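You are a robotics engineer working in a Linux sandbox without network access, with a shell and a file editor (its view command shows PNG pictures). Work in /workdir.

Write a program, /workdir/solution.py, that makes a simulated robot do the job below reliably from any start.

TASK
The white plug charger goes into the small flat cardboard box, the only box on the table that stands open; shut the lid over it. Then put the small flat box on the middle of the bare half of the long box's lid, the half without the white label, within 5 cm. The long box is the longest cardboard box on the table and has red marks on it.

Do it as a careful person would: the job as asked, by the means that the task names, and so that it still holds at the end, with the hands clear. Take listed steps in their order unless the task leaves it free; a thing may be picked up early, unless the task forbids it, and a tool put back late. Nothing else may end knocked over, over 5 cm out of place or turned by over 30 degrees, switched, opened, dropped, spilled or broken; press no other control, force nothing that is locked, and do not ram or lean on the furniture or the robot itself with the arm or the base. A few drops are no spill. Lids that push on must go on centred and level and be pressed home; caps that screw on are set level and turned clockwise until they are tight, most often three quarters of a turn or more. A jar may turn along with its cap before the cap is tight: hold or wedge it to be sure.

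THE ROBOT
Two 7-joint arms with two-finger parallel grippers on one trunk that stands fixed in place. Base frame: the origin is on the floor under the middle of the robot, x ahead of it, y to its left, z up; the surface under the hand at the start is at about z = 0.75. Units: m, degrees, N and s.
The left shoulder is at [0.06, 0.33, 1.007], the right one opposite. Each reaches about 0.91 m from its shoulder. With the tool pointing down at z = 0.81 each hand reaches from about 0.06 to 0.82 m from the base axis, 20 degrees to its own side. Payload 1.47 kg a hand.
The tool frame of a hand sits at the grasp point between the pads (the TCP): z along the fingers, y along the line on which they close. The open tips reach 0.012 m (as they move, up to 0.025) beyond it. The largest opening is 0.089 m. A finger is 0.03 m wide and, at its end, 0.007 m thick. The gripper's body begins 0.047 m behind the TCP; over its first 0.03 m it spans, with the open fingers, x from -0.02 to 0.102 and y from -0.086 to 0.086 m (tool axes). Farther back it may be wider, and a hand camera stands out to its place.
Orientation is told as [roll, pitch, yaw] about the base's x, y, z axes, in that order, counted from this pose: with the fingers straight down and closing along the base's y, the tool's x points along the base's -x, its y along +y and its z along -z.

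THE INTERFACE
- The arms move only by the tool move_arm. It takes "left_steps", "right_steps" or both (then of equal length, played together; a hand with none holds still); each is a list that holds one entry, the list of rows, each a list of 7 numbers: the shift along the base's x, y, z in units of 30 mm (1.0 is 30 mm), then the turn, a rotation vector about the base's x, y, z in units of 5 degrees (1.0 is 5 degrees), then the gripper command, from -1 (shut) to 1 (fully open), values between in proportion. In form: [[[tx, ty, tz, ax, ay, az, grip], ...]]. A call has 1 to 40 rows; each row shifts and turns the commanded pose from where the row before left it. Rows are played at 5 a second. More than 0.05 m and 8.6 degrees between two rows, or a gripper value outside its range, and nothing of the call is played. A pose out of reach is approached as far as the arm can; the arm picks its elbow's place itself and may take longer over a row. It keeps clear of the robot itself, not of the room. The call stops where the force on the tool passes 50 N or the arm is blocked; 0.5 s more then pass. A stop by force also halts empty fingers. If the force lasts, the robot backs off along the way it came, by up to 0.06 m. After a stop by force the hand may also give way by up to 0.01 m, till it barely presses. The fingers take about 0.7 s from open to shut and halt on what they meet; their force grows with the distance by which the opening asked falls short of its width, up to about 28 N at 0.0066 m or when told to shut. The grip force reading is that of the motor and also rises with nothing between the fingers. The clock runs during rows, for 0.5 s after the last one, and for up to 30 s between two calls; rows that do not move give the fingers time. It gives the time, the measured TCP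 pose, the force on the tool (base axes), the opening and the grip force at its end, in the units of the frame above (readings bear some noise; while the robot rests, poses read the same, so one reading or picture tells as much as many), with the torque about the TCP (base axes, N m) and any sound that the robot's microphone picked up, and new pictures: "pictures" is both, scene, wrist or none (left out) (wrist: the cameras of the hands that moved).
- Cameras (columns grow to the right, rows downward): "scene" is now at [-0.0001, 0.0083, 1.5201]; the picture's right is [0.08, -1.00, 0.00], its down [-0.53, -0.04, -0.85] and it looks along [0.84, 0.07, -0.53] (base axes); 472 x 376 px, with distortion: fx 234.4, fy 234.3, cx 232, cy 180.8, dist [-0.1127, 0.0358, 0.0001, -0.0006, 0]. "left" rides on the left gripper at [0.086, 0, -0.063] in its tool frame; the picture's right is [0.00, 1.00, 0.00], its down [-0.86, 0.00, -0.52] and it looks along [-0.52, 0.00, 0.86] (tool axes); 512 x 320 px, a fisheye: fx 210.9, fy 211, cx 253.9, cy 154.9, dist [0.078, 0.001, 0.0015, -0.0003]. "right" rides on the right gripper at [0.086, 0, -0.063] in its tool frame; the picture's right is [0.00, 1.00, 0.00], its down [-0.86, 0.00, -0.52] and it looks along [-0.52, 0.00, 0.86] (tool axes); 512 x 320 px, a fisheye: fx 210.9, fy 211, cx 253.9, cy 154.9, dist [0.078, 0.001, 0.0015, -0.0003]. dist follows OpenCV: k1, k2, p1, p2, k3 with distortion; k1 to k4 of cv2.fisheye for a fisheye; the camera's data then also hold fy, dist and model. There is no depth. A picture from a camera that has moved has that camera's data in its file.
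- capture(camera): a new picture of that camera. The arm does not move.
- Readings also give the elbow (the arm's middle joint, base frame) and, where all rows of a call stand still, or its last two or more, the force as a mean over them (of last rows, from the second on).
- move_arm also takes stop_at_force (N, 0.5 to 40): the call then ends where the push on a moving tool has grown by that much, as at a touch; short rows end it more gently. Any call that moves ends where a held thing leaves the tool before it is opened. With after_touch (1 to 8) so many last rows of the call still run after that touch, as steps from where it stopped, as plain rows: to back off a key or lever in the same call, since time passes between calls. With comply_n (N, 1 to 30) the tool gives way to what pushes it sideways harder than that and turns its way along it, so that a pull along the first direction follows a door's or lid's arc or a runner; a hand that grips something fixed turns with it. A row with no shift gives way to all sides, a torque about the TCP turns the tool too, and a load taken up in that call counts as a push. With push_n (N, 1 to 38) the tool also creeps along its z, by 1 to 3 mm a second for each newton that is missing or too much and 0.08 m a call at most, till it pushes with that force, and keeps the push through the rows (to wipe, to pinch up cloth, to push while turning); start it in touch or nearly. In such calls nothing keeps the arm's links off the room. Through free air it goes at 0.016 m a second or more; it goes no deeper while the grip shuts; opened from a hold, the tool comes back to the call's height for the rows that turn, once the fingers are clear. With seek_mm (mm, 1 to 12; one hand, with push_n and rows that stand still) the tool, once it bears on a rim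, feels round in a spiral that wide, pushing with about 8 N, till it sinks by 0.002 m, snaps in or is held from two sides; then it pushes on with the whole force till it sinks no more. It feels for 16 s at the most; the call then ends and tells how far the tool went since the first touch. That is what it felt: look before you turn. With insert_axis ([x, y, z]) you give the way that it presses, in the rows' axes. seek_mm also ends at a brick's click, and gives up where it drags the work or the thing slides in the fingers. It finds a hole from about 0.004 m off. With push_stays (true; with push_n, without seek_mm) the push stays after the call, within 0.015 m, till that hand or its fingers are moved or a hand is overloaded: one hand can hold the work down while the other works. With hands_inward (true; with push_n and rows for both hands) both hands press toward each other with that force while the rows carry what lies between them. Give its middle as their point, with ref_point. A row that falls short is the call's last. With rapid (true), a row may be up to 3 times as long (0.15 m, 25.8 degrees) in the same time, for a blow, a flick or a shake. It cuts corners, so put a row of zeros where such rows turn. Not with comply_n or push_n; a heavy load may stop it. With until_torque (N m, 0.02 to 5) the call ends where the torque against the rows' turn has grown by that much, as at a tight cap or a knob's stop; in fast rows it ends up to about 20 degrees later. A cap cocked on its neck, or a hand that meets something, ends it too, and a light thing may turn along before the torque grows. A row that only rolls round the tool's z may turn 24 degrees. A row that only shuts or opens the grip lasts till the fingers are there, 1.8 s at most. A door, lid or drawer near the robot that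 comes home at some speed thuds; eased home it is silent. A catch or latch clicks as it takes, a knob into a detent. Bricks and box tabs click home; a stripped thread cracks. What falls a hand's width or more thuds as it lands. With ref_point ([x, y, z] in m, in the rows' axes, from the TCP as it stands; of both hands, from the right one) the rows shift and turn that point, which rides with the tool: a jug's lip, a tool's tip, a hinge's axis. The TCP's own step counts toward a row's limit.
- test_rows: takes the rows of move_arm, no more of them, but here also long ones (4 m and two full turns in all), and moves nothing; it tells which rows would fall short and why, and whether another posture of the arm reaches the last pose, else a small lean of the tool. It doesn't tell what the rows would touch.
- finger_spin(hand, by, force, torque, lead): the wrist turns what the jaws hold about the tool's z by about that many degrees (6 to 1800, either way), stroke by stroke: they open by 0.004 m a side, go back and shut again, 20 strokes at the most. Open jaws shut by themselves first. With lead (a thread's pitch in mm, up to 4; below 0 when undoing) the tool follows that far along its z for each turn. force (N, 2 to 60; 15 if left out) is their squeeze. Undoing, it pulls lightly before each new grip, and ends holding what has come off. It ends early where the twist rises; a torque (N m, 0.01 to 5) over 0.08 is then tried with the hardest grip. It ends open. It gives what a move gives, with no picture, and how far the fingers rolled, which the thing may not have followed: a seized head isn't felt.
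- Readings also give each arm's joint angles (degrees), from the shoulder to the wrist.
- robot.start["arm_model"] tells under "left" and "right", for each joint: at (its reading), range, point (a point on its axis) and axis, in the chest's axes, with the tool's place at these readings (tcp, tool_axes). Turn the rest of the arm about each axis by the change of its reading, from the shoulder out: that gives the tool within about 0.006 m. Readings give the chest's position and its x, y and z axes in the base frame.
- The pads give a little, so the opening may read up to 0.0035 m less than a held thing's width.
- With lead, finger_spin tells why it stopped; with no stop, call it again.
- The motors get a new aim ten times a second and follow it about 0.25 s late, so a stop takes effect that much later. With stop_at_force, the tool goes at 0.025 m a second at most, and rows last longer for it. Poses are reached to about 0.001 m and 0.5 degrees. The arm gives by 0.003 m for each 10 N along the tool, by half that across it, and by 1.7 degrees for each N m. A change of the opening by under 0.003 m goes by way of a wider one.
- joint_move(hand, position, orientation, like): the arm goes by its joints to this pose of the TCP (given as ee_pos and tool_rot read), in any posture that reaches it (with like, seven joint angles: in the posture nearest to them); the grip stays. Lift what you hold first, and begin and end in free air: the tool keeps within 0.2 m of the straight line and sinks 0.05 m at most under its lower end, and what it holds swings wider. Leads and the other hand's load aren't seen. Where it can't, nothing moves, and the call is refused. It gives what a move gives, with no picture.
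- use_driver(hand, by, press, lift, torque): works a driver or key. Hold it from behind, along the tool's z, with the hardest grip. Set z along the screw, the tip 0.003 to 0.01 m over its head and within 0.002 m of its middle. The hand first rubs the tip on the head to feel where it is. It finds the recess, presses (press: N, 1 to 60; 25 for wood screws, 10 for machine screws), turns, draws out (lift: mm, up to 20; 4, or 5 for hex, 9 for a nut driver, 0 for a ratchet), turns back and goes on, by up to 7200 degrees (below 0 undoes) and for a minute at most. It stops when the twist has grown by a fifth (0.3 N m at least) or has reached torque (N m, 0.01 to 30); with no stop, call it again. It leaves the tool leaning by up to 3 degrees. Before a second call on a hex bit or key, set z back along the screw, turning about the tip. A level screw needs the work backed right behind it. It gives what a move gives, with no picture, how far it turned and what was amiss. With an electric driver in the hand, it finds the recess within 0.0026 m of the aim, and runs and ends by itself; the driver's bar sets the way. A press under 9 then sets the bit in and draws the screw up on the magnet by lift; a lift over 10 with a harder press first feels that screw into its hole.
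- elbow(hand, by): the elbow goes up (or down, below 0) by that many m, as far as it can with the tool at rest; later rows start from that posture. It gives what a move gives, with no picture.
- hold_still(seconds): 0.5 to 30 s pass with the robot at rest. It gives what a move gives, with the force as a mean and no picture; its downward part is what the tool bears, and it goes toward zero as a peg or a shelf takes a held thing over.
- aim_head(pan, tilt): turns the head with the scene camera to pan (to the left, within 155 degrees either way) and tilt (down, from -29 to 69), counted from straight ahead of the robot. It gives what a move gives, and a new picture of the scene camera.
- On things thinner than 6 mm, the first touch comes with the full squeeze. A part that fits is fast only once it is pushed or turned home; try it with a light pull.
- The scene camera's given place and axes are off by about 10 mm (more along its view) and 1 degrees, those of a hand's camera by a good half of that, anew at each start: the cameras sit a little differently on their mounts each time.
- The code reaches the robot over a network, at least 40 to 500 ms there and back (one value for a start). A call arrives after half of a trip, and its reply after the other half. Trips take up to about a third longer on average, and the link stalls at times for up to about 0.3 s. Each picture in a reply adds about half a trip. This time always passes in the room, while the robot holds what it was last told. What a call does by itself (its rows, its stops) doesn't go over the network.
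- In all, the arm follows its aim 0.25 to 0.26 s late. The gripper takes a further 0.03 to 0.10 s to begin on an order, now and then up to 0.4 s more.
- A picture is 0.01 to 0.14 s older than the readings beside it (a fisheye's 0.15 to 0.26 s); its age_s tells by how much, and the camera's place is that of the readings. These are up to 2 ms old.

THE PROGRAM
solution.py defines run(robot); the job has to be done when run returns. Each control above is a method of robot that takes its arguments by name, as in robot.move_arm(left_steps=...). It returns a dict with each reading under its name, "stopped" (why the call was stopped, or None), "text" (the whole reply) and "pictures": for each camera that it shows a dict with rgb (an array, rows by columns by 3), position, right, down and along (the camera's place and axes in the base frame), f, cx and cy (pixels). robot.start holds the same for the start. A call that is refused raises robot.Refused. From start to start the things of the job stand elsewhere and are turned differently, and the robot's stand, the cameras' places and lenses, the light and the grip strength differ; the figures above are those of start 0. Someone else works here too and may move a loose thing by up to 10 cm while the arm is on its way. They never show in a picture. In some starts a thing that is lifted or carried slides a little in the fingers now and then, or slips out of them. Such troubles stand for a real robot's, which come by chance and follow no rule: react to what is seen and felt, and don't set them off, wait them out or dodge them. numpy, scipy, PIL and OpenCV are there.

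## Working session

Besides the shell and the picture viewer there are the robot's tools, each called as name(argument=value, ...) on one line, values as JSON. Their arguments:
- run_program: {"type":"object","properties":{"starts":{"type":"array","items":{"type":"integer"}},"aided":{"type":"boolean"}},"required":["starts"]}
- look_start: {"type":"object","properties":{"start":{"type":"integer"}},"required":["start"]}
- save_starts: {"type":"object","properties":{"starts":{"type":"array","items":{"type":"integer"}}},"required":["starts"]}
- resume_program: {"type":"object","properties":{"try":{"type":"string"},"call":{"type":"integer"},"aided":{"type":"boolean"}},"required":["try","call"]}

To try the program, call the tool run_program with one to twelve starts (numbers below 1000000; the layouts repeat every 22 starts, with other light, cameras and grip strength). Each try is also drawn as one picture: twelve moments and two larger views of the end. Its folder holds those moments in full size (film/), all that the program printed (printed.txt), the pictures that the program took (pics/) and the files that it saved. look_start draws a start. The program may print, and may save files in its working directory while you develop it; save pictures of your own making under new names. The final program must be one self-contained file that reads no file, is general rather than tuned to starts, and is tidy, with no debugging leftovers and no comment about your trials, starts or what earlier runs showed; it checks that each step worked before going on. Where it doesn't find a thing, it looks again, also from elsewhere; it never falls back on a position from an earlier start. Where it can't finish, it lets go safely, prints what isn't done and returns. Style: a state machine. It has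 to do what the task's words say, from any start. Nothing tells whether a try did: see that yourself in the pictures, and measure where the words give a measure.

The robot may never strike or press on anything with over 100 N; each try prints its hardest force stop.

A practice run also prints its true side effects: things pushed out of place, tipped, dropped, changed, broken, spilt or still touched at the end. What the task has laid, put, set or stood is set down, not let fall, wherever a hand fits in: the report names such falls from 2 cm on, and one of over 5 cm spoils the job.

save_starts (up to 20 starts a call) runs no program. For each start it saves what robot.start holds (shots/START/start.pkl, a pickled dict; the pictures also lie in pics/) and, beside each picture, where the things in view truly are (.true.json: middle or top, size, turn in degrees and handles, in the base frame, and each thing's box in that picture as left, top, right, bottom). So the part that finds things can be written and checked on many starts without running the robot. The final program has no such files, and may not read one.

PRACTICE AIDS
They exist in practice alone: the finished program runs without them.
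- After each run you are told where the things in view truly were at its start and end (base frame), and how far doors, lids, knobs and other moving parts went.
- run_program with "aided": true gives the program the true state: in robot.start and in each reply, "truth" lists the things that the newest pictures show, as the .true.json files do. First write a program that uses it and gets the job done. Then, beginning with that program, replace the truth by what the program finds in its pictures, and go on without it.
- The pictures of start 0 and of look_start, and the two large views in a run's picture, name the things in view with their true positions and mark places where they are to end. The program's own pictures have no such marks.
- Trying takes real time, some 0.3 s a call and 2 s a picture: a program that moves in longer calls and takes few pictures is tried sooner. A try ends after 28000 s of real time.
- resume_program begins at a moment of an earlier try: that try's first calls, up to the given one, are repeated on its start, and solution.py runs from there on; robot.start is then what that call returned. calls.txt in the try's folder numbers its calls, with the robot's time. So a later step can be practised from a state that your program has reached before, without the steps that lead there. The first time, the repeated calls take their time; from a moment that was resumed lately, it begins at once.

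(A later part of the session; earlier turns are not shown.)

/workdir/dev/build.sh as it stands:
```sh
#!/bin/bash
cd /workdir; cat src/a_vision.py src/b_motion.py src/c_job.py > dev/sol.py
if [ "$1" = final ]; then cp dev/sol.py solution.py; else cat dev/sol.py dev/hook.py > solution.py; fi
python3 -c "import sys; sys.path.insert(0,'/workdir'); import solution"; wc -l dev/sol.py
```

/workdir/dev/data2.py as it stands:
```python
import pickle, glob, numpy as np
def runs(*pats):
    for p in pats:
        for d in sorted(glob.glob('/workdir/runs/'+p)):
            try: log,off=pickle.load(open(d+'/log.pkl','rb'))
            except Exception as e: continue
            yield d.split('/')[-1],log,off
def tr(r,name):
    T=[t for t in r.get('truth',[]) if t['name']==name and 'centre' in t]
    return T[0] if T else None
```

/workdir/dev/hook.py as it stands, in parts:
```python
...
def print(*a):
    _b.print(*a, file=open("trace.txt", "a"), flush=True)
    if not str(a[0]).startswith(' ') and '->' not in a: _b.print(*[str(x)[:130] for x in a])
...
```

View /tmp/packed.png

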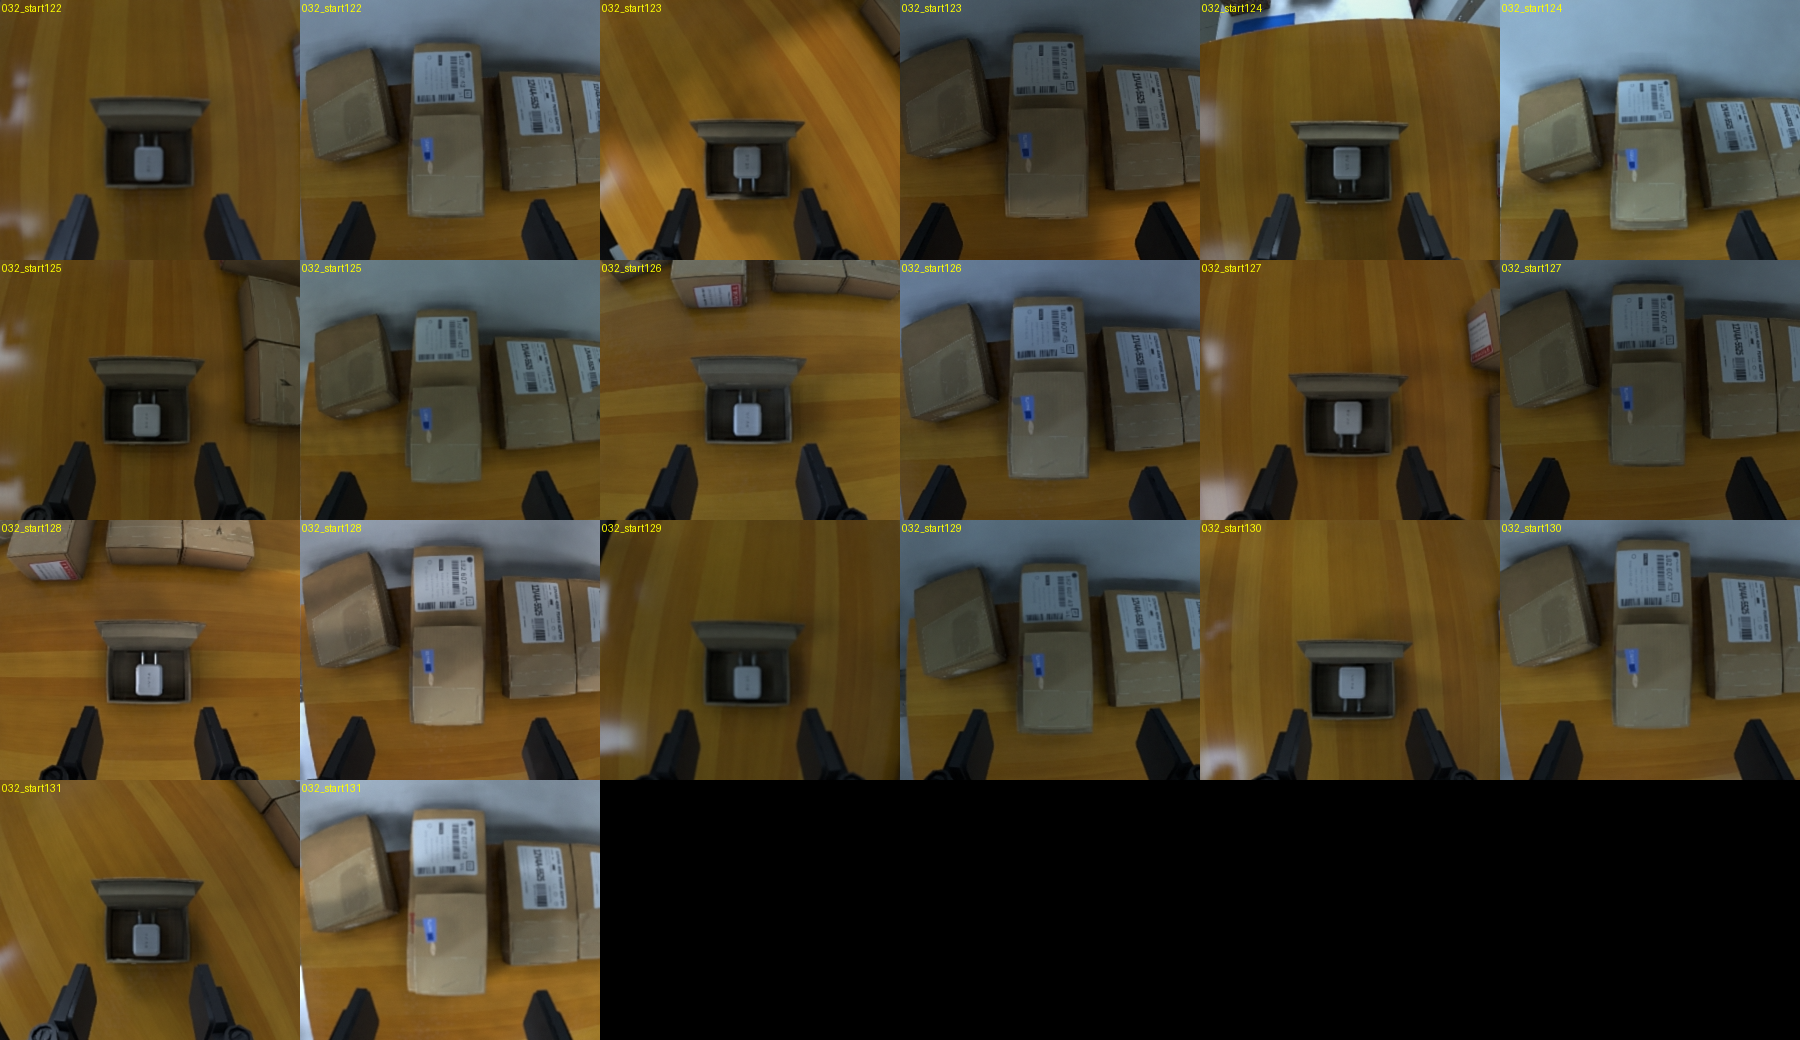

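```bash
cd /workdir/dev && cat carries.py; grep -l "slipped" ../runs/*/trace.txt | wc -l; ls ../runs | wc -l; cat > slips.py <<'E'
import sys,numpy as np
from data2 import *
for name,log,off in runs(*sys.argv[1:]):
    for i,(n,what,kw,r) in enumerate(log):
        if 'left the tool' in (r['stopped'] or ''):
            h='left' if 'left_steps' in kw else 'right'
            # the grasp before it
            j=i
            while j and log[j][2].get(h+'_steps',[[[0]*7]])[0][0][6]==-1: j-=1
            g=log[j+1][3]
            print(name,n,h,'lift %.0f mm'%(1000*(r[h+'_ee_pos'][2]-g[h+'_ee_pos'][2])),'width %.3f'%g[h+'_grip_width'],'after %.0fs'%(r['time']-g['time']))
E
OMP_NUM_THREADS=1 python3 slips.py '02*' '03*'
```

```text
import sys,re; sys.path.insert(0,'/workdir/dev')
from data2 import *
for name,log,off in runs(*sys.argv[1:]):
    out=[]; cur=None
    for i,(n,ctl,kw,r) in enumerate(log):
        for h in ('left','right'):
            if h+'_steps' not in kw: continue
            g=kw[h+'_steps'][0][-1][6]; w=r[h+'_grip_width']; p=np.array(r[h+'_ee_pos'])
            if cur is None and g==-1 and r[h+'_finger_force']>10 and w>0.002 and p[2]<0.8 and i and log[i-1][2].get(h+'_steps',[[[0]*7]])[0][-1][6]>-1:
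                nm='plug charger' if 0.015<w<0.07 else 'small flat box'; t=tr(r,nm)
                cur=dict(nm=nm,t0=r['time'],dz=t and t['centre'][2]-p[2],d=0,p=p,ev=[],tp=r['time'],dp=0,t=r['time'])
            elif cur:
                cur['d']+=np.linalg.norm(p-cur['p']); cur['p']=p; t=tr(r,cur['nm'])
                if g>-1 : 
                    out.append('%s%.0fs/%.0fcm%s'%(cur['nm'][0].replace('p','C').replace('s','B'),cur['t']-cur['t0'],cur['d']*100,''.join(cur['ev']))); cur=None; continue
                if t and cur['dz'] is not None and abs(t['centre'][2]-p[2]-cur['dz'])>0.004 and not any('X' in e for e in cur['ev']) or (w<0.002 and not any('X' in e for e in cur['ev'])):
                    s=(cur['dz']-(t['centre'][2]-p[2]))*1000 if t and cur['dz'] is not None else 0
                    cur['ev'].append('[%s%.0f @%.0f-%.0fs %.0f-%.0fcm]'%('X' if w<0.002 or r['stopped'] and 'left the' in r['stopped'] else '',s,cur['tp']-cur['t0'],r['time']-cur['t0'],cur['dp']*100,cur['d']*100))
                    if t: cur['dz']=t['centre'][2]-p[2]
                cur['tp']=cur['t']=r['time']; cur['dp']=cur['d']
    print(name,' '.join(out))
10
101
020_start45 57 right lift 23 mm width 0.036 after 5s
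024_start67 70 right lift 69 mm width 0.036 after 13s
024_start67 94 left lift 20 mm width 0.036 after 5s
024_start67 140 left lift 67 mm width 0.036 after 15s
029_start15 76 left lift 108 mm width 0.082 after 10s
031_start110 46 right lift 51 mm width 0.036 after 12s
031_start110 70 right lift 49 mm width 0.036 after 6s
```

```bash
cd /workdir && for r in $(ls runs | cut -c1-3 | sort -u); do d=$(ls -d runs/${r}_* | head -1); echo "$r $(ls -d runs/${r}_* | wc -l) tries: $(grep -nE '^(LOW|LIFTS?|SKIM|ALL_WAYS|WAYS) ?=' $d/solution.py | cut -d: -f2- | tr '\n' '|' | cut -c1-220)"; done; echo; grep -H "slipped" runs/*/printed.txt | cut -c1-140; cd dev; OMP_NUM_THREADS=1 python3 carries.py '00*' '01*' '02*' '031*' 2>&1 | grep '\['
```

```text
002 1 tries: 
003 1 tries: 
004 1 tries: 
005 1 tries: 
006 1 tries: 
007 2 tries: 
008 10 tries: 
009 1 tries: 
010 4 tries: 
011 6 tries: 
012 8 tries: 
013 8 tries: LOW = 0.02|
014 2 tries: LOW = 0.02|
015 1 tries: LOW = 0.02|
016 1 tries: LOW = 0.02|
017 1 tries: LOW = 0.02|
018 2 tries: LOW = 0.02|
019 1 tries: LOW = 0.02|
020 1 tries: LOW = 0.02|
021 1 tries: LOW = 0.02|
022 1 tries: LOW = 0.02|
023 1 tries: LOW = 0.02|
024 1 tries: LOW = 0.02|
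025 1 tries: LOW = 0.02|
026 2 tries: LOW = 0.008|
027 6 tries: LOW = 0.008|
028 6 tries: LOW = 0.008  # loads are carried just off the table wherever the way is free|
029 2 tries: LOW = 0.008  # loads are carried just off the table wherever the way is free|ALL_WAYS = [*LOW_WAYS, *product((0.07, 0.1), BOWS), (0.155, 0)]|
030 5 tries: LOW = 0.008  # loads are carried just off the table wherever the way is free|ALL_WAYS = [*LOW_WAYS, *product((0.07, 0.1), BOWS), (0.155, 0)]|
031 12 tries: LOW = 0.008  # loads are carried just off the table wherever the way is free|ALL_WAYS = [*LOW_WAYS, *product((0.07, 0.1), BOWS), (0.155, 0)]|
032 10 tries: LOW = 0.008  # loads are carried just off the table wherever the way is free|ALL_WAYS = [*LOW_WAYS, *product((0.07, 0.1), BOWS), (0.155, 0)]|

runs/010_start5/printed.txt:PACK: what the right hand held has slipped out
runs/011_start10/printed.txt:PACK: what the right hand held has slipped out
runs/012_start10/printed.txt:PACK: what the right hand held has slipped out
runs/012_start10/printed.txt:PACK: what the right hand held has slipped out
runs/012_start10/printed.txt:PACK: what the right hand held has slipped out
runs/012_start24/printed.txt:PACK: what the right hand held has slipped out
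runs/012_start24/printed.txt:PACK: what the right hand held has slipped out
runs/013_start29/printed.txt:PACK: what the right hand held has slipped out
runs/020_start45/printed.txt:PACK: what the right hand held has slipped out
runs/023_start45/printed.txt:SURVEY: what the right hand held has slipped out
runs/024_start67/printed.txt:PACK: what the right hand held has slipped out
runs/024_start67/printed.txt:PACK: what the left hand held has slipped out
runs/024_start67/printed.txt:PACK: what the right hand held has slipped out
runs/024_start67/printed.txt:PACK: what the left hand held has slipped out
runs/029_start15/printed.txt:STACK: what the left hand held has slipped out
runs/031_start110/printed.txt:PACK: what the right hand held has slipped out
runs/031_start110/printed.txt:PACK: what the right hand held has slipped out
009_start2 C19s/37cm B21s/68cm[21 @1-4s 2-12cm] B30s/93cm[12 @0-1s 0-2cm] B21s/48cm
010_start5 C5s/23cm[X70 @2-5s 7-23cm] C21s/48cm B19s/69cm
011_start10 C2s/7cm[X64 @0-2s 0-7cm]
012_start10 C2s/7cm[X70 @0-2s 0-7cm] C2s/9cm[X94 @0-2s 0-9cm] B15s/25cm C4s/20cm[X21 @2-4s 2-20cm] C21s/52cm B21s/66cm
012_start24 C4s/12cm[X19 @2-4s 2-12cm] C3s/7cm[19 @0-2s 0-2cm][X1 @2-3s 2-7cm] C17s/27cm B19s/52cm
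012_start26 B16s/22cm[8 @12-14s 21-22cm] C24s/48cm B20s/56cm
013_start29 B14s/22cm[19 @6-10s 12-22cm] C7s/29cm[X20 @4-7s 15-29cm] C22s/31cm B15s/53cm[9 @1-4s 2-13cm]
019_start45 C13s/31cm C17s/14cm[-16 @6-10s 7-7cm]
020_start45 C12s/30cm[5 @0-1s 0-2cm][4 @7-8s 29-29cm] C5s/16cm[X23 @1-5s 2-16cm] C31s/48cm
022_start49 C13s/17cm C23s/14cm[-25 @5-9s 7-7cm][25 @9-13s 7-7cm] C23s/13cm[-25 @5-9s 6-6cm][25 @9-13s 6-7cm] C23s/13cm[-25 @5-9s 6-7cm][26 @9-13s 7-7cm] C24s/13cm[-26 @5-9s 6-6cm][26 @9-13s 6-6cm] C23s/13cm[-25 @5-9s 6-6cm][24 @9-13s 6-7cm] C24s/14cm[-25 @5-9s 6-7cm][25 @9-13s 7-7cm] C24s/13cm[-25 @6-9s 6-6cm][26 @9-13s 6-6cm] C24s/14cm[-25 @5-9s 6-7cm][25 @9-13s 7-7cm] C23s/13cm[-27 @5-9s 6-7cm][27 @9-13s 7-7cm] C23s/13cm[-26 @5-9s 6-7cm][26 @9-13s 7-7cm] C23s/13cm[-26 @5-9s 6-6cm][26 @9-13s 6-6cm]
023_start45 C6s/29cm[X21 @4-6s 16-29cm] C17s/14cm[-15 @5-10s 7-7cm] C12s/20cm[-4 @4-6s 10-18cm] C30s/63cm
024_start67 C18s/19cm C18s/12cm[-28 @6-10s 7-7cm] C13s/39cm[20 @5-9s 16-29cm][X44 @11-13s 34-38cm] C5s/7cm[X20 @1-5s 2-6cm] C4s/5cm[X21 @1-4s 2-5cm] C15s/10cm[X67 @13-15s 5-10cm]
027_start10 B13s/22cm C27s/61cm[8 @1-5s 1-22cm] B21s/66cm
027_start24 C29s/38cm[9 @0-1s 0-1cm] B19s/52cm
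027_start67 C26s/40cm B17s/52cm[7 @1-4s 1-11cm]
029_start15 C25s/34cm B10s/43cm[8 @1-4s 1-17cm][X100 @7-10s 33-43cm] B20s/56cm[19 @4-7s 1-13cm][4 @17-20s 46-56cm] B17s/33cm
031_start110 B17s/42cm C12s/44cm[10 @6-10s 20-40cm][X41 @10-12s 40-44cm] C6s/5cm[X49 @4-6s 1-5cm] C24s/20cm B19s/56cm
031_start111 C29s/41cm B17s/52cm[9 @3-6s 11-21cm]
031_start112 C30s/43cm B18s/52cm[7 @4-6s 11-21cm]
031_start115 B16s/5cm[8 @0-1s 0-1cm] C29s/43cm B20s/67cm
031_start117 B15s/12cm C27s/45cm[8 @1-4s 1-14cm] B18s/57cm[7 @1-4s 1-13cm]
031_start120 B12s/22cm C27s/71cm B19s/65cm[7 @1-4s 1-18cm]
```

```bash
cd /workdir && dev/build.sh final && awk 'length>120' solution.py; grep -nE "open\(|pickle|truth|print\(|import " solution.py; (python3 -m pyflakes solution.py 2>&1 || true) | head; md5sum solution.py; head -c 1500 runs/032_start122/calls.txt
```

```text
1281 dev/sol.py
9:import itertools
10:from collections import Counter, namedtuple
11:from contextlib import suppress
12:from enum import Enum, auto
14:import cv2
15:import numpy as np
16:from scipy import ndimage
17:from scipy.linalg import block_diag
18:from scipy.optimize import least_squares
19:from scipy.spatial import cKDTree
20:from scipy.spatial.transform import Rotation
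687:    def open(self, width):
694:        self.open(0.0)
964:            print(f"{state.name}: {setback}")
972:        print("Not done: " + "; ".join(undone) + "." if undone else "The job is done.")
1189:        plan.arm.open(OPEN)
1199:            arm.open(way.opening)
1224:        arm.open(way.opening)
1252:            arm.open(max(arm.opening, min(OPEN, arm.read("grip_width") + 0.012)))
python3.13: No module named pyflakes
4e1432649ec38da1fc99fda6c6da1cb3  solution.py
1 3.2 s joint_move
2 7.5 s joint_move
3 8.8 s aim_head
4 13.7 s joint_move
5 15.5 s move_arm
6 18.7 s joint_move
7 19.8 s move_arm
8 34.3 s joint_move
9 36.7 s joint_move
10 37.8 s move_arm
11 40.2 s move_arm
12 42.0 s move_arm
13 43.1 s move_arm
14 45.0 s move_arm
15 46.1 s move_arm
16 47.6 s move_arm
17 50.9 s move_arm
18 52.6 s move_arm
19 54.4 s move_arm
20 57.7 s move_arm
21 60.9 s move_arm
22 62.2 s move_arm
23 66.2 s move_arm
24 69.4 s move_arm
25 70.8 s move_arm
26 72.5 s move_arm
27 74.5 s move_arm
28 75.6 s move_arm
29 76.9 s move_arm
30 81.5 s joint_move
31 83.3 s move_arm
32 84.4 s move_arm
33 86.0 s move_arm
34 88.0 s move_arm
35 89.1 s move_arm
36 90.9 s move_arm
37 92.0 s move_arm
38 95.7 s move_arm
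39 97.4 s move_arm
40 99.2 s move_arm
41 101.4 s joint_move
42 102.6 s aim_head
43 106.5 s joint_move
44 107.9 s move_arm
45 109.0 s move_arm
46 112.7 s joint_move
47 114.5 s move_arm
48 119.1 s joint_move
49 120.2 s move_arm
50 121.8 s move_arm
51 123.8 s move_arm
52 125.0 s move_arm
53 126.9 s move_arm
54 128.0 s move_arm
55 129.5 s move_arm
56 132.6 s move_arm
57 134.2 s move_arm
58 135.5 s move_arm
59 137.2 s move_arm
60 138.8 s move_arm
61 140.5 s move_arm
62 141.5 s move_arm
63 143.9 s move_arm
64 144.9 s move_arm
65 153.2 s move_arm
66 156.4 s move_arm
67 158.1 s move_arm
68 159.7 s move_arm
69 161.7 s move_arm
70 162.8 s move_arm
71 165.2 s joint_move
72 166.9 s move_arm
73 167.9 s move_arm
74 170.0 s move_arm
75 176.5 s move_arm
76 178.9 s move_arm
77 181.0
```

run_program(starts=[220,221,222,223,224,225,226,227,228,229,230], aided=false)

```text
start 220: the program ran to its end; ended at 419 s after 179 calls; force stops 0; side effects: none; picture: runs/033_start220/film.png
truly, at the start (base frame, m): plug charger middle [0.839, -0.347, 0.762], turned 135.0 degrees; small flat box lid middle [0.687, -0.092, 0.828], turned to 95.0 degrees (shut 0.0, open 170.0); small flat box middle [0.729, -0.095, 0.767], turned 85.0 degrees; bare front half of the long box lid top [0.881, 0.163, 0.831], turned -95.0 degrees; free end of the full spare tape roll middle [0.424, 0.539, 0.984], turned to 0.0 degrees (shut -10.0, open 178.0); full spare tape roll middle [0.41, 0.6, 0.984], turned -90.0 degrees
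truly, at the end (base frame, m): small flat box top [0.888, 0.162, 0.834], turned -5.0 degrees; small flat box lid middle [0.887, 0.159, 0.865], turned to -0.0 degrees (shut 0.0, open 170.0); small flat box middle [0.888, 0.162, 0.848], turned -5.0 degrees; bare front half of the long box lid top [0.881, 0.163, 0.831], turned -95.0 degrees; free end of the full spare tape roll middle [0.424, 0.539, 0.984], turned to 0.0 degrees (shut -10.0, open 178.0); full spare tape roll middle [0.41, 0.6, 0.984], turned -90.0 degrees; twelve volt two amp adapter box lid middle [0.2, 0.614, 1.008], turned to -0.0 degrees (shut 0.0, open 170.0); twelve volt two amp adapter box middle [0.2, 0.61, 0.984], turned -87.0 degrees
truly, parts that move: small flat box lid turns from 0 (shut) to 170 (open) degrees: 95 at the start, -0 to 104.5 on the way, -0 at the end; free end of the full spare tape roll turns from -10 (shut) to 178 (open) degrees: 0 at the start, 0 to 0 on the way, 0 at the end; twelve volt two amp adapter box lid turns from 0 (shut) to 170 (open) degrees: -0 at the start, -0 to -0 on the way, -0 at the end; gashed adapter box lid turns from 0 (shut) to 170 (open) degrees: -0 at the start, -0 to -0 on the way, -0 at the end; flat adapter box lid turns from 0 (shut) to 170 (open) degrees: -0 at the start, -0 to -0 on the way, -0 at the end; long box lid turns from 0 (shut) to 170 (open) degrees: -0 at the start, -0 to -0 on the way, -0 at the end; free end of the packing tape roll turns from -10 (shut) to 178 (open) degrees: 0 at the start, 0 to 0 on the way, 0 at the end; small carton left end flap turns from 0 (shut) to 170 (open) degrees: 0 at the start, 0 to 0 on the way, 0 at the end
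MOVE_BOX: what the right hand held has slipped out
MOVE_BOX: what the right hand held has slipped out
MOVE_BOX: the small box has moved
MOVE_BOX: what the right hand held has slipped out
MOVE_BOX: what the right hand held has slipped out
The job is done.

start 221: the program ran to its end; ended at 162 s after 73 calls; force stops 0; side effects: none; picture: runs/033_start221/film.png
truly, at the start (base frame, m): plug charger middle [0.725, -0.1, 0.762], turned 180.0 degrees; small flat box top [0.544, 0.089, 0.753], turned 4.0 degrees; small flat box lid middle [0.541, 0.131, 0.828], turned to 95.0 degrees (shut 0.0, open 170.0); small flat box middle [0.544, 0.089, 0.767], turned 4.0 degrees; bare front half of the long box lid top [0.881, 0.163, 0.831], turned -95.0 degrees; free end of the full spare tape roll middle [0.424, 0.539, 0.984], turned to 0.0 degrees (shut -10.0, open 178.0); full spare tape roll middle [0.41, 0.6, 0.984], turned -90.0 degrees; free end of the packing tape roll middle [0.731, -0.375, 0.774], turned to 0.0 degrees (shut -10.0, open 178.0)
truly, at the end (base frame, m): small flat box top [0.886, 0.162, 0.834], turned -5.0 degrees; small flat box lid middle [0.886, 0.158, 0.865], turned to 0.1 degrees (shut 0.0, open 170.0); small flat box middle [0.886, 0.162, 0.848], turned -5.0 degrees; bare front half of the long box lid top [0.881, 0.163, 0.831], turned -95.0 degrees; free end of the full spare tape roll middle [0.424, 0.539, 0.984], turned to 0.0 degrees (shut -10.0, open 178.0); full spare tape roll middle [0.41, 0.6, 0.984], turned -90.0 degrees; twelve volt two amp adapter box lid middle [0.2, 0.614, 1.008], turned to -0.0 degrees (shut 0.0, open 170.0); twelve volt two amp adapter box middle [0.2, 0.61, 0.984],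 turned -87.0 degrees
truly, parts that move: small flat box lid turns from 0 (shut) to 170 (open) degrees: 95 at the start, -0 to 95 on the way, 0.1 at the end; free end of the full spare tape roll turns from -10 (shut) to 178 (open) degrees: 0 at the start, 0 to 0 on the way, 0 at the end; free end of the packing tape roll turns from -10 (shut) to 178 (open) degrees: 0 at the start, 0 to 0 on the way, 0 at the end; twelve volt two amp adapter box lid turns from 0 (shut) to 170 (open) degrees: -0 at the start, -0 to -0 on the way, -0 at the end; gashed adapter box lid turns from 0 (shut) to 170 (open) degrees: -0 at the start, -0 to -0 on the way, -0 at the end; flat adapter box lid turns from 0 (shut) to 170 (open) degrees: -0 at the start, -0 to -0 on the way, -0 at the end; long box lid turns from 0 (shut) to 170 (open) degrees: -0 at the start, -0 to -0 on the way, -0 at the end; small carton left end flap turns from 0 (shut) to 170 (open) degrees: 0 at the start, 0 to 0 on the way, 0 at the end
The job is done.

start 222: the program ran to its end; ended at 237 s after 91 calls; force stops 0; side effects: none; picture: runs/033_start222/film.png
truly, at the start (base frame, m): plug charger middle [0.572, -0.284, 0.762], turned 113.0 degrees; small flat box top [0.655, -0.026, 0.753], turned 5.0 degrees; small flat box lid middle [0.651, 0.016, 0.828], turned to 95.0 degrees (shut 0.0, open 170.0); small flat box middle [0.655, -0.026, 0.767], turned 5.0 degrees; bare front half of the long box lid top [0.831, 0.163, 0.831], turned -95.0 degrees; free end of the packing tape roll middle [0.748, -0.441, 0.774], turned to 0.0 degrees (shut -10.0, open 178.0); packing tape roll middle [0.767, -0.5, 0.774], turned -90.0 degrees; gashed adapter box lid middle [0.886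, -0.101, 0.798], turned to -0.0 degrees (shut 0.0, open 170.0); free end of the full spare tape roll middle [0.374, 0.539, 0.984], turned to 0.0 degrees (shut -10.0, open 178.0); gashed adapter box middle [0.885, -0.105, 0.774], turned -92.0 degrees
truly, at the end (base frame, m): small flat box top [0.835, 0.163, 0.834], turned -4.0 degrees; small flat box lid middle [0.835, 0.159, 0.865], turned to 0.0 degrees (shut 0.0, open 170.0); small flat box middle [0.835, 0.163, 0.848], turned -4.0 degrees; bare front half of the long box lid top [0.831, 0.163, 0.831], turned -95.0 degrees; free end of the full spare tape roll middle [0.374, 0.539, 0.984], turned to 0.0 degrees (shut -10.0, open 178.0); full spare tape roll middle [0.36, 0.6, 0.984], turned -90.0 degrees; twelve volt two amp adapter box lid middle [0.15, 0.614, 1.008], turned to -0.0 degrees (shut 0.0, open 170.0); twelve volt two amp adapter box middle [0.15, 0.61, 0.984], turned -87.0 degrees
truly, parts that move: small flat box lid turns from 0 (shut) to 170 (open) degrees: 95 at the start, -0 to 95 on the way, 0 at the end; free end of the packing tape roll turns from -10 (shut) to 178 (open) degrees: 0 at the start, 0 to 0 on the way, 0 at the end; gashed adapter box lid turns from 0 (shut) to 170 (open) degrees: -0 at the start, -0 to -0 on the way, -0 at the end; free end of the full spare tape roll turns from -10 (shut) to 178 (open) degrees: 0 at the start, 0 to 0 on the way, 0 at the end; twelve volt two amp adapter box lid turns from 0 (shut) to 170 (open) degrees: -0 at the start, -0 to -0 on the way, -0 at the end; flat adapter box lid turns from 0 (shut) to 170 (open) degrees: -0 at the start, -0 to -0 on the way, -0 at the end; long box lid turns from 0 (shut) to 170 (open) degrees: -0 at the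 start, -0 to -0 on the way, -0 at the end; small carton back long flap turns from 0 (shut) to 170 (open) degrees: 0 at the start, 0 to 0 on the way, 0 at the end
PACK: the charger is no longer in sight
The job is done.

start 223: the program ran to its end; ended at 206 s after 95 calls; force stops 0; side effects: none; picture: runs/033_start223/film.png
truly, at the start (base frame, m): plug charger middle [0.729, -0.067, 0.762], turned 79.0 degrees; small flat box top [0.55, 0.13, 0.753], turned 87.0 degrees; small flat box lid middle [0.508, 0.132, 0.828], turned to 95.0 degrees (shut 0.0, open 170.0); small flat box middle [0.55, 0.13, 0.767], turned 87.0 degrees; bare front half of the long box lid top [0.881, 0.163, 0.831], turned -95.0 degrees; free end of the full spare tape roll middle [0.424, 0.539, 0.984], turned to 0.0 degrees (shut -10.0, open 178.0); full spare tape roll middle [0.41, 0.6, 0.984], turned -90.0 degrees; free end of the packing tape roll middle [0.731, -0.327, 0.774], turned to 0.0 degrees (shut -10.0, open 178.0)
truly, at the end (base frame, m): small flat box top [0.887, 0.161, 0.834], turned -4.0 degrees; small flat box lid middle [0.887, 0.157, 0.865], turned to 0.1 degrees (shut 0.0, open 170.0); small flat box middle [0.887, 0.161, 0.848], turned -4.0 degrees; bare front half of the long box lid top [0.882, 0.163, 0.831], turned -95.0 degrees; free end of the full spare tape roll middle [0.424, 0.539, 0.984], turned to 0.0 degrees (shut -10.0, open 178.0); full spare tape roll middle [0.41, 0.6, 0.984], turned -90.0 degrees; twelve volt two amp adapter box lid middle [0.2, 0.614, 1.008], turned to -0.0 degrees (shut 0.0, open 170.0); twelve volt two amp adapter box middle [0.2, 0.61, 0.984], turned -87.0 degrees
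truly, parts that move: small flat box lid turns from 0 (shut) to 170 (open) degrees: 95 at the start, -0 to 95 on the way, 0.1 at the end; free end of the full spare tape roll turns from -10 (shut) to 178 (open) degrees: 0 at the start, 0 to 0 on the way, 0 at the end; free end of the packing tape roll turns from -10 (shut) to 178 (open) degrees: 0 at the start, 0 to 0 on the way, 0 at the end; twelve volt two amp adapter box lid turns from 0 (shut) to 170 (open) degrees: -0 at the start, -0 to -0 on the way, -0 at the end; long box lid turns from 0 (shut) to 170 (open) degrees: -0 at the start, -0 to -0 on the way, -0 at the end; flat adapter box lid turns from 0 (shut) to 170 (open) degrees: -0 at the start, -0 to -0 on the way, -0 at the end; gashed adapter box lid turns from 0 (shut) to 170 (open) degrees: -0 at the start, -0 to -0 on the way, -0 at the end; small carton left end flap turns from 0 (shut) to 170 (open) degrees: 0 at the start, 0 to 0 on the way, 0 at the end
The job is done.

start 224: the program ran to its end; ended at 241 s after 96 calls; force stops 0; side effects: none; picture: runs/033_start224/film.png
truly, at the start (base frame, m): plug charger middle [0.51, -0.353, 0.762], turned -155.0 degrees; small flat box lid middle [0.469, -0.074, 0.828], turned to 95.0 degrees (shut 0.0, open 170.0); small flat box middle [0.511, -0.07, 0.767], turned 96.0 degrees; bare front half of the long box lid top [0.881, 0.163, 0.831], turned -95.0 degrees; free end of the packing tape roll middle [0.574, -0.441, 0.774], turned to 0.0 degrees (shut -10.0, open 178.0)
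truly, at the end (base frame, m): small flat box top [0.888, 0.162, 0.834], turned -4.0 degrees; small flat box lid middle [0.887, 0.158, 0.865], turned to -0.0 degrees (shut 0.0, open 170.0); small flat box middle [0.888, 0.162, 0.848], turned -4.0 degrees; bare front half of the long box lid top [0.881, 0.163, 0.831], turned -95.0 degrees; free end of the full spare tape roll middle [0.424, 0.539, 0.984], turned to 0.0 degrees (shut -10.0, open 178.0); full spare tape roll middle [0.41, 0.6, 0.984], turned -90.0 degrees; free end of the packing tape roll middle [0.574, -0.441, 0.774], turned to 0.0 degrees (shut -10.0, open 178.0); twelve volt two amp adapter box lid middle [0.2, 0.614, 1.008], turned to -0.0 degrees (shut 0.0, open 170.0); twelve volt two amp adapter box middle [0.2, 0.61, 0.984], turned -87.0 degrees; packing tape roll middle [0.593, -0.5, 0.774], turned -90.0 degrees
truly, parts that move: small flat box lid turns from 0 (shut) to 170 (open) degrees: 95 at the start, -0 to 95 on the way, -0 at the end; free end of the packing tape roll turns from -10 (shut) to 178 (open) degrees: 0 at the start, 0 to 0 on the way, 0 at the end; free end of the full spare tape roll turns from -10 (shut) to 178 (open) degrees: 0 at the start, 0 to 0 on the way, 0 at the end; twelve volt two amp adapter box lid turns from 0 (shut) to 170 (open) degrees: -0 at the start, -0 to -0 on the way, -0 at the end; flat adapter box lid turns from 0 (shut) to 170 (open) degrees: -0 at the start, -0 to -0 on the way, -0 at the end; gashed adapter box lid turns from 0 (shut) to 170 (open) degrees: -0 at the start, -0 to -0 on the way, -0 at the end; long box lid turns from 0 (shut) to 170 (open) degrees: -0 at the start, -0 to -0 on the way, -0 at the end; small carton left end flap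 turns from 0 (shut) to 170 (open) degrees: 0 at the start, 0 to 0 on the way, 0 at the end
The job is done.

start 225: the program ran to its end; ended at 283 s after 122 calls; force stops 0; side effects: none; picture: runs/033_start225/film.png
truly, at the start (base frame, m): plug charger middle [0.708, -0.26, 0.762], turned 124.0 degrees; small flat box top [0.541, -0.142, 0.753], turned 178.0 degrees; small flat box lid middle [0.539, -0.185, 0.828], turned to 95.0 degrees (shut 0.0, open 170.0); small flat box middle [0.541, -0.142, 0.767], turned 178.0 degrees; bare front half of the long box lid top [0.881, 0.163, 0.831], turned -95.0 degrees; free end of the packing tape roll middle [0.731, -0.309, 0.774], turned to 0.0 degrees (shut -10.0, open 178.0); packing tape roll middle [0.75, -0.368, 0.774], turned -90.0 degrees; free end of the full spare tape roll middle [0.424, 0.539, 0.984], turned to 0.0 degrees (shut -10.0, open 178.0)
truly, at the end (base frame, m): small flat box top [0.886, 0.161, 0.834], turned -5.0 degrees; small flat box lid middle [0.885, 0.158, 0.865], turned to 0.0 degrees (shut 0.0, open 170.0); small flat box middle [0.886, 0.161, 0.848], turned -5.0 degrees; bare front half of the long box lid top [0.88, 0.163, 0.831], turned -95.0 degrees; free end of the full spare tape roll middle [0.424, 0.539, 0.984], turned to 0.0 degrees (shut -10.0, open 178.0); full spare tape roll middle [0.41, 0.6, 0.984], turned -90.0 degrees; twelve volt two amp adapter box lid middle [0.2, 0.614, 1.008], turned to -0.0 degrees (shut 0.0, open 170.0); twelve volt two amp adapter box middle [0.2, 0.61, 0.984], turned -87.0 degrees
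truly, parts that move: small flat box lid turns from 0 (shut) to 170 (open) degrees: 95 at the start, -0 to 95 on the way, 0 at the end; free end of the packing tape roll turns from -10 (shut) to 178 (open) degrees: 0 at the start, 0 to 0 on the way, 0 at the end; free end of the full spare tape roll turns from -10 (shut) to 178 (open) degrees: 0 at the start, 0 to 0 on the way, 0 at the end; twelve volt two amp adapter box lid turns from 0 (shut) to 170 (open) degrees: -0 at the start, -0 to -0 on the way, -0 at the end; gashed adapter box lid turns from 0 (shut) to 170 (open) degrees: -0 at the start, -0 to -0 on the way, -0 at the end; flat adapter box lid turns from 0 (shut) to 170 (open) degrees: -0 at the start, -0 to -0 on the way, -0 at the end; long box lid turns from 0 (shut) to 170 (open) degrees: -0 at the start, -0 to -0 on the way, -0 at the end; small carton back long flap turns from 0 (shut) to 170 (open) degrees: 0 at the start, 0 to 0 on the way, 0 at the end
PACK: what the right hand held has slipped out
The job is done.

start 226: the program ran to its end; ended at 248 s after 111 calls; force stops 0; side effects: none; picture: runs/033_start226/film.png
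truly, at the start (base frame, m): plug charger middle [0.761, -0.251, 0.762], turned 97.0 degrees; small flat box top [0.475, -0.111, 0.753], turned 2.0 degrees; small flat box lid middle [0.474, -0.069, 0.828], turned to 95.0 degrees (shut 0.0, open 170.0); small flat box middle [0.475, -0.111, 0.767], turned 2.0 degrees; bare front half of the long box lid top [0.831, 0.213, 0.831], turned -95.0 degrees
truly, at the end (base frame, m): small flat box top [0.836, 0.211, 0.834], turned -5.0 degrees; small flat box lid middle [0.836, 0.207, 0.865], turned to 0.1 degrees (shut 0.0, open 170.0); small flat box middle [0.836, 0.211, 0.848], turned -5.0 degrees; bare front half of the long box lid top [0.831, 0.213, 0.831], turned -95.0 degrees; free end of the full spare tape roll middle [0.374, 0.589, 0.984], turned to 0.0 degrees (shut -10.0, open 178.0); full spare tape roll middle [0.36, 0.65, 0.984], turned -90.0 degrees
truly, parts that move: small flat box lid turns from 0 (shut) to 170 (open) degrees: 95 at the start, -0 to 95 on the way, 0.1 at the end; free end of the full spare tape roll turns from -10 (shut) to 178 (open) degrees: 0 at the start, 0 to 0 on the way, 0 at the end; free end of the packing tape roll turns from -10 (shut) to 178 (open) degrees: 0 at the start, 0 to 0 on the way, 0 at the end; gashed adapter box lid turns from 0 (shut) to 170 (open) degrees: -0 at the start, -0 to -0 on the way, -0 at the end; flat adapter box lid turns from 0 (shut) to 170 (open) degrees: -0 at the start, -0 to -0 on the way, -0 at the end; long box lid turns from 0 (shut) to 170 (open) degrees: -0 at the start, -0 to -0 on the way, -0 at the end; small carton back long flap turns from 0 (shut) to 170 (open) degrees: 0 at the start, 0 to 0 on the way, 0 at the end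; small carton front long flap turns from 0 (shut) to 170 (open) degrees: -0 at the start, -0 to -0 on the way, -0 at the end
FETCH_CHARGER: the charger has moved
The job is done.

start 227: the program ran to its end; ended at 247 s after 105 calls; force stops 0; side effects: none; picture: runs/033_start227/film.png
truly, at the start (base frame, m): plug charger middle [0.602, -0.331, 0.762], turned 14.0 degrees; small flat box top [0.648, 0.096, 0.753], turned 179.0 degrees; small flat box lid middle [0.647, 0.053, 0.828], turned to 95.0 degrees (shut 0.0, open 170.0); small flat box middle [0.648, 0.096, 0.767], turned 179.0 degrees; bare front half of the long box lid top [0.831, 0.213, 0.831], turned -95.0 degrees; free end of the full spare tape roll middle [0.374, 0.589, 0.984], turned to 0.0 degrees (shut -10.0, open 178.0)
truly, at the end (base frame, m): small flat box top [0.838, 0.212, 0.834], turned -5.0 degrees; small flat box lid middle [0.838, 0.209, 0.865], turned to 0.0 degrees (shut 0.0, open 170.0); small flat box middle [0.838, 0.212, 0.848], turned -5.0 degrees; bare front half of the long box lid top [0.831, 0.213, 0.831], turned -95.0 degrees; free end of the full spare tape roll middle [0.374, 0.589, 0.984], turned to 0.0 degrees (shut -10.0, open 178.0); full spare tape roll middle [0.36, 0.65, 0.984], turned -90.0 degrees
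truly, parts that move: small flat box lid turns from 0 (shut) to 170 (open) degrees: 95 at the start, -0 to 95.2 on the way, 0 at the end; free end of the full spare tape roll turns from -10 (shut) to 178 (open) degrees: 0 at the start, 0 to 0 on the way, 0 at the end; flat adapter box lid turns from 0 (shut) to 170 (open) degrees: -0 at the start, -0 to -0 on the way, -0 at the end; gashed adapter box lid turns from 0 (shut) to 170 (open) degrees: -0 at the start, -0 to -0 on the way, -0 at the end; long box lid turns from 0 (shut) to 170 (open) degrees: -0 at the start, -0 to -0 on the way, -0 at the end; small carton back long flap turns from 0 (shut) to 170 (open) degrees: 0 at the start, 0 to 0 on the way, 0 at the end; small carton left end flap turns from 0 (shut) to 170 (open) degrees: 0 at the start, 0 to 0 on the way, 0 at the end; free end of the packing tape roll turns from -10 (shut) to 178 (open) degrees: 0 at the start, 0 to 0 on the way, 0 at the end
The job is done.

start 228: the program ran to its end; ended at 208 s after 96 calls; force stops 0; side effects: none; picture: runs/033_start228/film.png
truly, at the start (base frame, m): plug charger middle [0.702, -0.464, 0.762], turned -29.0 degrees; small flat box top [0.537, -0.16, 0.753], turned -95.0 degrees; small flat box lid middle [0.579, -0.164, 0.828], turned to 95.0 degrees (shut 0.0, open 170.0); small flat box middle [0.537, -0.16, 0.767], turned -95.0 degrees; bare front half of the long box lid top [0.831, 0.163, 0.831], turned -95.0 degrees; long box lid middle [0.896, 0.154, 0.829], turned to -0.0 degrees (shut 0.0, open 170.0); free end of the full spare tape roll middle [0.374, 0.539, 0.984], turned to 0.0 degrees (shut -10.0, open 178.0)
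truly, at the end (base frame, m): small flat box top [0.838, 0.159, 0.834], turned -5.0 degrees; small flat box lid middle [0.838, 0.156, 0.865], turned to 0.1 degrees (shut 0.0, open 170.0); small flat box middle [0.838, 0.159, 0.848], turned -5.0 degrees; bare front half of the long box lid top [0.831, 0.163, 0.831], turned -95.0 degrees; free end of the full spare tape roll middle [0.374, 0.539, 0.984], turned to 0.0 degrees (shut -10.0, open 178.0); full spare tape roll middle [0.36, 0.6, 0.984], turned -90.0 degrees; twelve volt two amp adapter box lid middle [0.15, 0.614, 1.008], turned to -0.0 degrees (shut 0.0, open 170.0); twelve volt two amp adapter box middle [0.15, 0.61, 0.984], turned -87.0 degrees
truly, parts that move: small flat box lid turns from 0 (shut) to 170 (open) degrees: 95 at the start, -0 to 95 on the way, 0.1 at the end; long box lid turns from 0 (shut) to 170 (open) degrees: -0 at the start, -0 to -0 on the way, -0 at the end; free end of the full spare tape roll turns from -10 (shut) to 178 (open) degrees: 0 at the start, 0 to 0 on the way, 0 at the end; twelve volt two amp adapter box lid turns from 0 (shut) to 170 (open) degrees: -0 at the start, -0 to -0 on the way, -0 at the end; gashed adapter box lid turns from 0 (shut) to 170 (open) degrees: -0 at the start, -0 to -0 on the way, -0 at the end; flat adapter box lid turns from 0 (shut) to 170 (open) degrees: -0 at the start, -0 to -0 on the way, -0 at the end; free end of the packing tape roll turns from -10 (shut) to 178 (open) degrees: 0 at the start, 0 to 0 on the way, 0 at the end; small carton back long flap turns from 0 (shut) to 170 (open) degrees: 0 at the start, 0 to 0 on the way, 0 at the end
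The job is done.

start 229: the program ran to its end; ended at 190 s after 73 calls; force stops 0; side effects: none; picture: runs/033_start229/film.png
truly, at the start (base frame, m): plug charger middle [0.547, -0.366, 0.762], turned 51.0 degrees; small flat box top [0.51, -0.07, 0.753], turned 0.0 degrees; small flat box lid middle [0.51, -0.028, 0.828], turned to 95.0 degrees (shut 0.0, open 170.0); small flat box middle [0.51, -0.07, 0.767], turned 0.0 degrees; bare front half of the long box lid top [0.881, 0.163, 0.831], turned -95.0 degrees; free end of the packing tape roll middle [0.611, -0.441, 0.774], turned to 0.0 degrees (shut -10.0, open 178.0); free end of the full spare tape roll middle [0.424, 0.539, 0.984], turned to 0.0 degrees (shut -10.0, open 178.0); packing tape roll middle [0.63, -0.5, 0.774], turned -90.0 degrees
truly, at the end (base frame, m): small flat box top [0.885, 0.163, 0.834], turned -4.0 degrees; small flat box lid middle [0.885, 0.16, 0.865], turned to -0.0 degrees (shut 0.0, open 170.0); small flat box middle [0.885, 0.163, 0.848], turned -4.0 degrees; bare front half of the long box lid top [0.881, 0.163, 0.831], turned -95.0 degrees; free end of the full spare tape roll middle [0.424, 0.539, 0.984], turned to 0.0 degrees (shut -10.0, open 178.0); full spare tape roll middle [0.41, 0.6, 0.984], turned -90.0 degrees; twelve volt two amp adapter box lid middle [0.2, 0.614, 1.008], turned to -0.0 degrees (shut 0.0, open 170.0); twelve volt two amp adapter box middle [0.2, 0.61, 0.984], turned -87.0 degrees; free end of the packing tape roll middle [0.611, -0.441, 0.774], turned to 0.0 degrees (shut -10.0, open 178.0); packing tape roll middle [0.63, -0.5, 0.774], turned -90.0 degrees
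truly, parts that move: small flat box lid turns from 0 (shut) to 170 (open) degrees: 95 at the start, -0 to 95 on the way, -0 at the end; free end of the packing tape roll turns from -10 (shut) to 178 (open) degrees: 0 at the start, 0 to 0 on the way, 0 at the end; free end of the full spare tape roll turns from -10 (shut) to 178 (open) degrees: 0 at the start, 0 to 0 on the way, 0 at the end; twelve volt two amp adapter box lid turns from 0 (shut) to 170 (open) degrees: -0 at the start, -0 to -0 on the way, -0 at the end; gashed adapter box lid turns from 0 (shut) to 170 (open) degrees: -0 at the start, -0 to -0 on the way, -0 at the end; flat adapter box lid turns from 0 (shut) to 170 (open) degrees: -0 at the start, -0 to -0 on the way, -0 at the end; long box lid turns from 0 (shut) to 170 (open) degrees: -0 at the start, -0 to -0 on the way, -0 at the end; small carton back long flap turns from 0 (shut) to 170 (open) degrees: 0 at the start, 0 to 0 on the way, 0 at the end
The job is done.

start 230: the program ran to its end; ended at 205 s after 95 calls; force stops 0; side effects: none; picture: runs/033_start230/film.png
truly, at the start (base frame, m): plug charger middle [0.804, -0.285, 0.762], turned 57.0 degrees; small flat box top [0.523, -0.204, 0.753], turned -90.0 degrees; small flat box lid middle [0.566, -0.204, 0.828], turned to 95.0 degrees (shut 0.0, open 170.0); small flat box middle [0.523, -0.204, 0.767], turned -90.0 degrees; bare front half of the long box lid top [0.881, 0.163, 0.831], turned -95.0 degrees
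truly, at the end (base frame, m): small flat box top [0.888, 0.161, 0.834], turned -4.0 degrees; small flat box lid middle [0.887, 0.158, 0.865], turned to 0.1 degrees (shut 0.0, open 170.0); small flat box middle [0.888, 0.161, 0.848], turned -4.0 degrees; bare front half of the long box lid top [0.881, 0.163, 0.831], turned -95.0 degrees; free end of the full spare tape roll middle [0.424, 0.539, 0.984], turned to 0.0 degrees (shut -10.0, open 178.0); full spare tape roll middle [0.41, 0.6, 0.984], turned -90.0 degrees; twelve volt two amp adapter box middle [0.2, 0.61, 0.984], turned -87.0 degrees
truly, parts that move: small flat box lid turns from 0 (shut) to 170 (open) degrees: 95 at the start, -0 to 95 on the way, 0.1 at the end; free end of the full spare tape roll turns from -10 (shut) to 178 (open) degrees: 0 at the start, 0 to 0 on the way, 0 at the end; free end of the packing tape roll turns from -10 (shut) to 178 (open) degrees: 0 at the start, 0 to 0 on the way, 0 at the end; gashed adapter box lid turns from 0 (shut) to 170 (open) degrees: -0 at the start, -0 to -0 on the way, -0 at the end; flat adapter box lid turns from 0 (shut) to 170 (open) degrees: -0 at the start, -0 to -0 on the way, -0 at the end; long box lid turns from 0 (shut) to 170 (open) degrees: -0 at the start, -0 to -0 on the way, -0 at the end; small carton back long flap turns from 0 (shut) to 170 (open) degrees: 0 at the start, 0 to 0 on the way, 0 at the end; small carton front long flap turns from 0 (shut) to 170 (open) degrees: -0 at the start, -0 to -0 on the way, -0 at the end
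The job is done.
```

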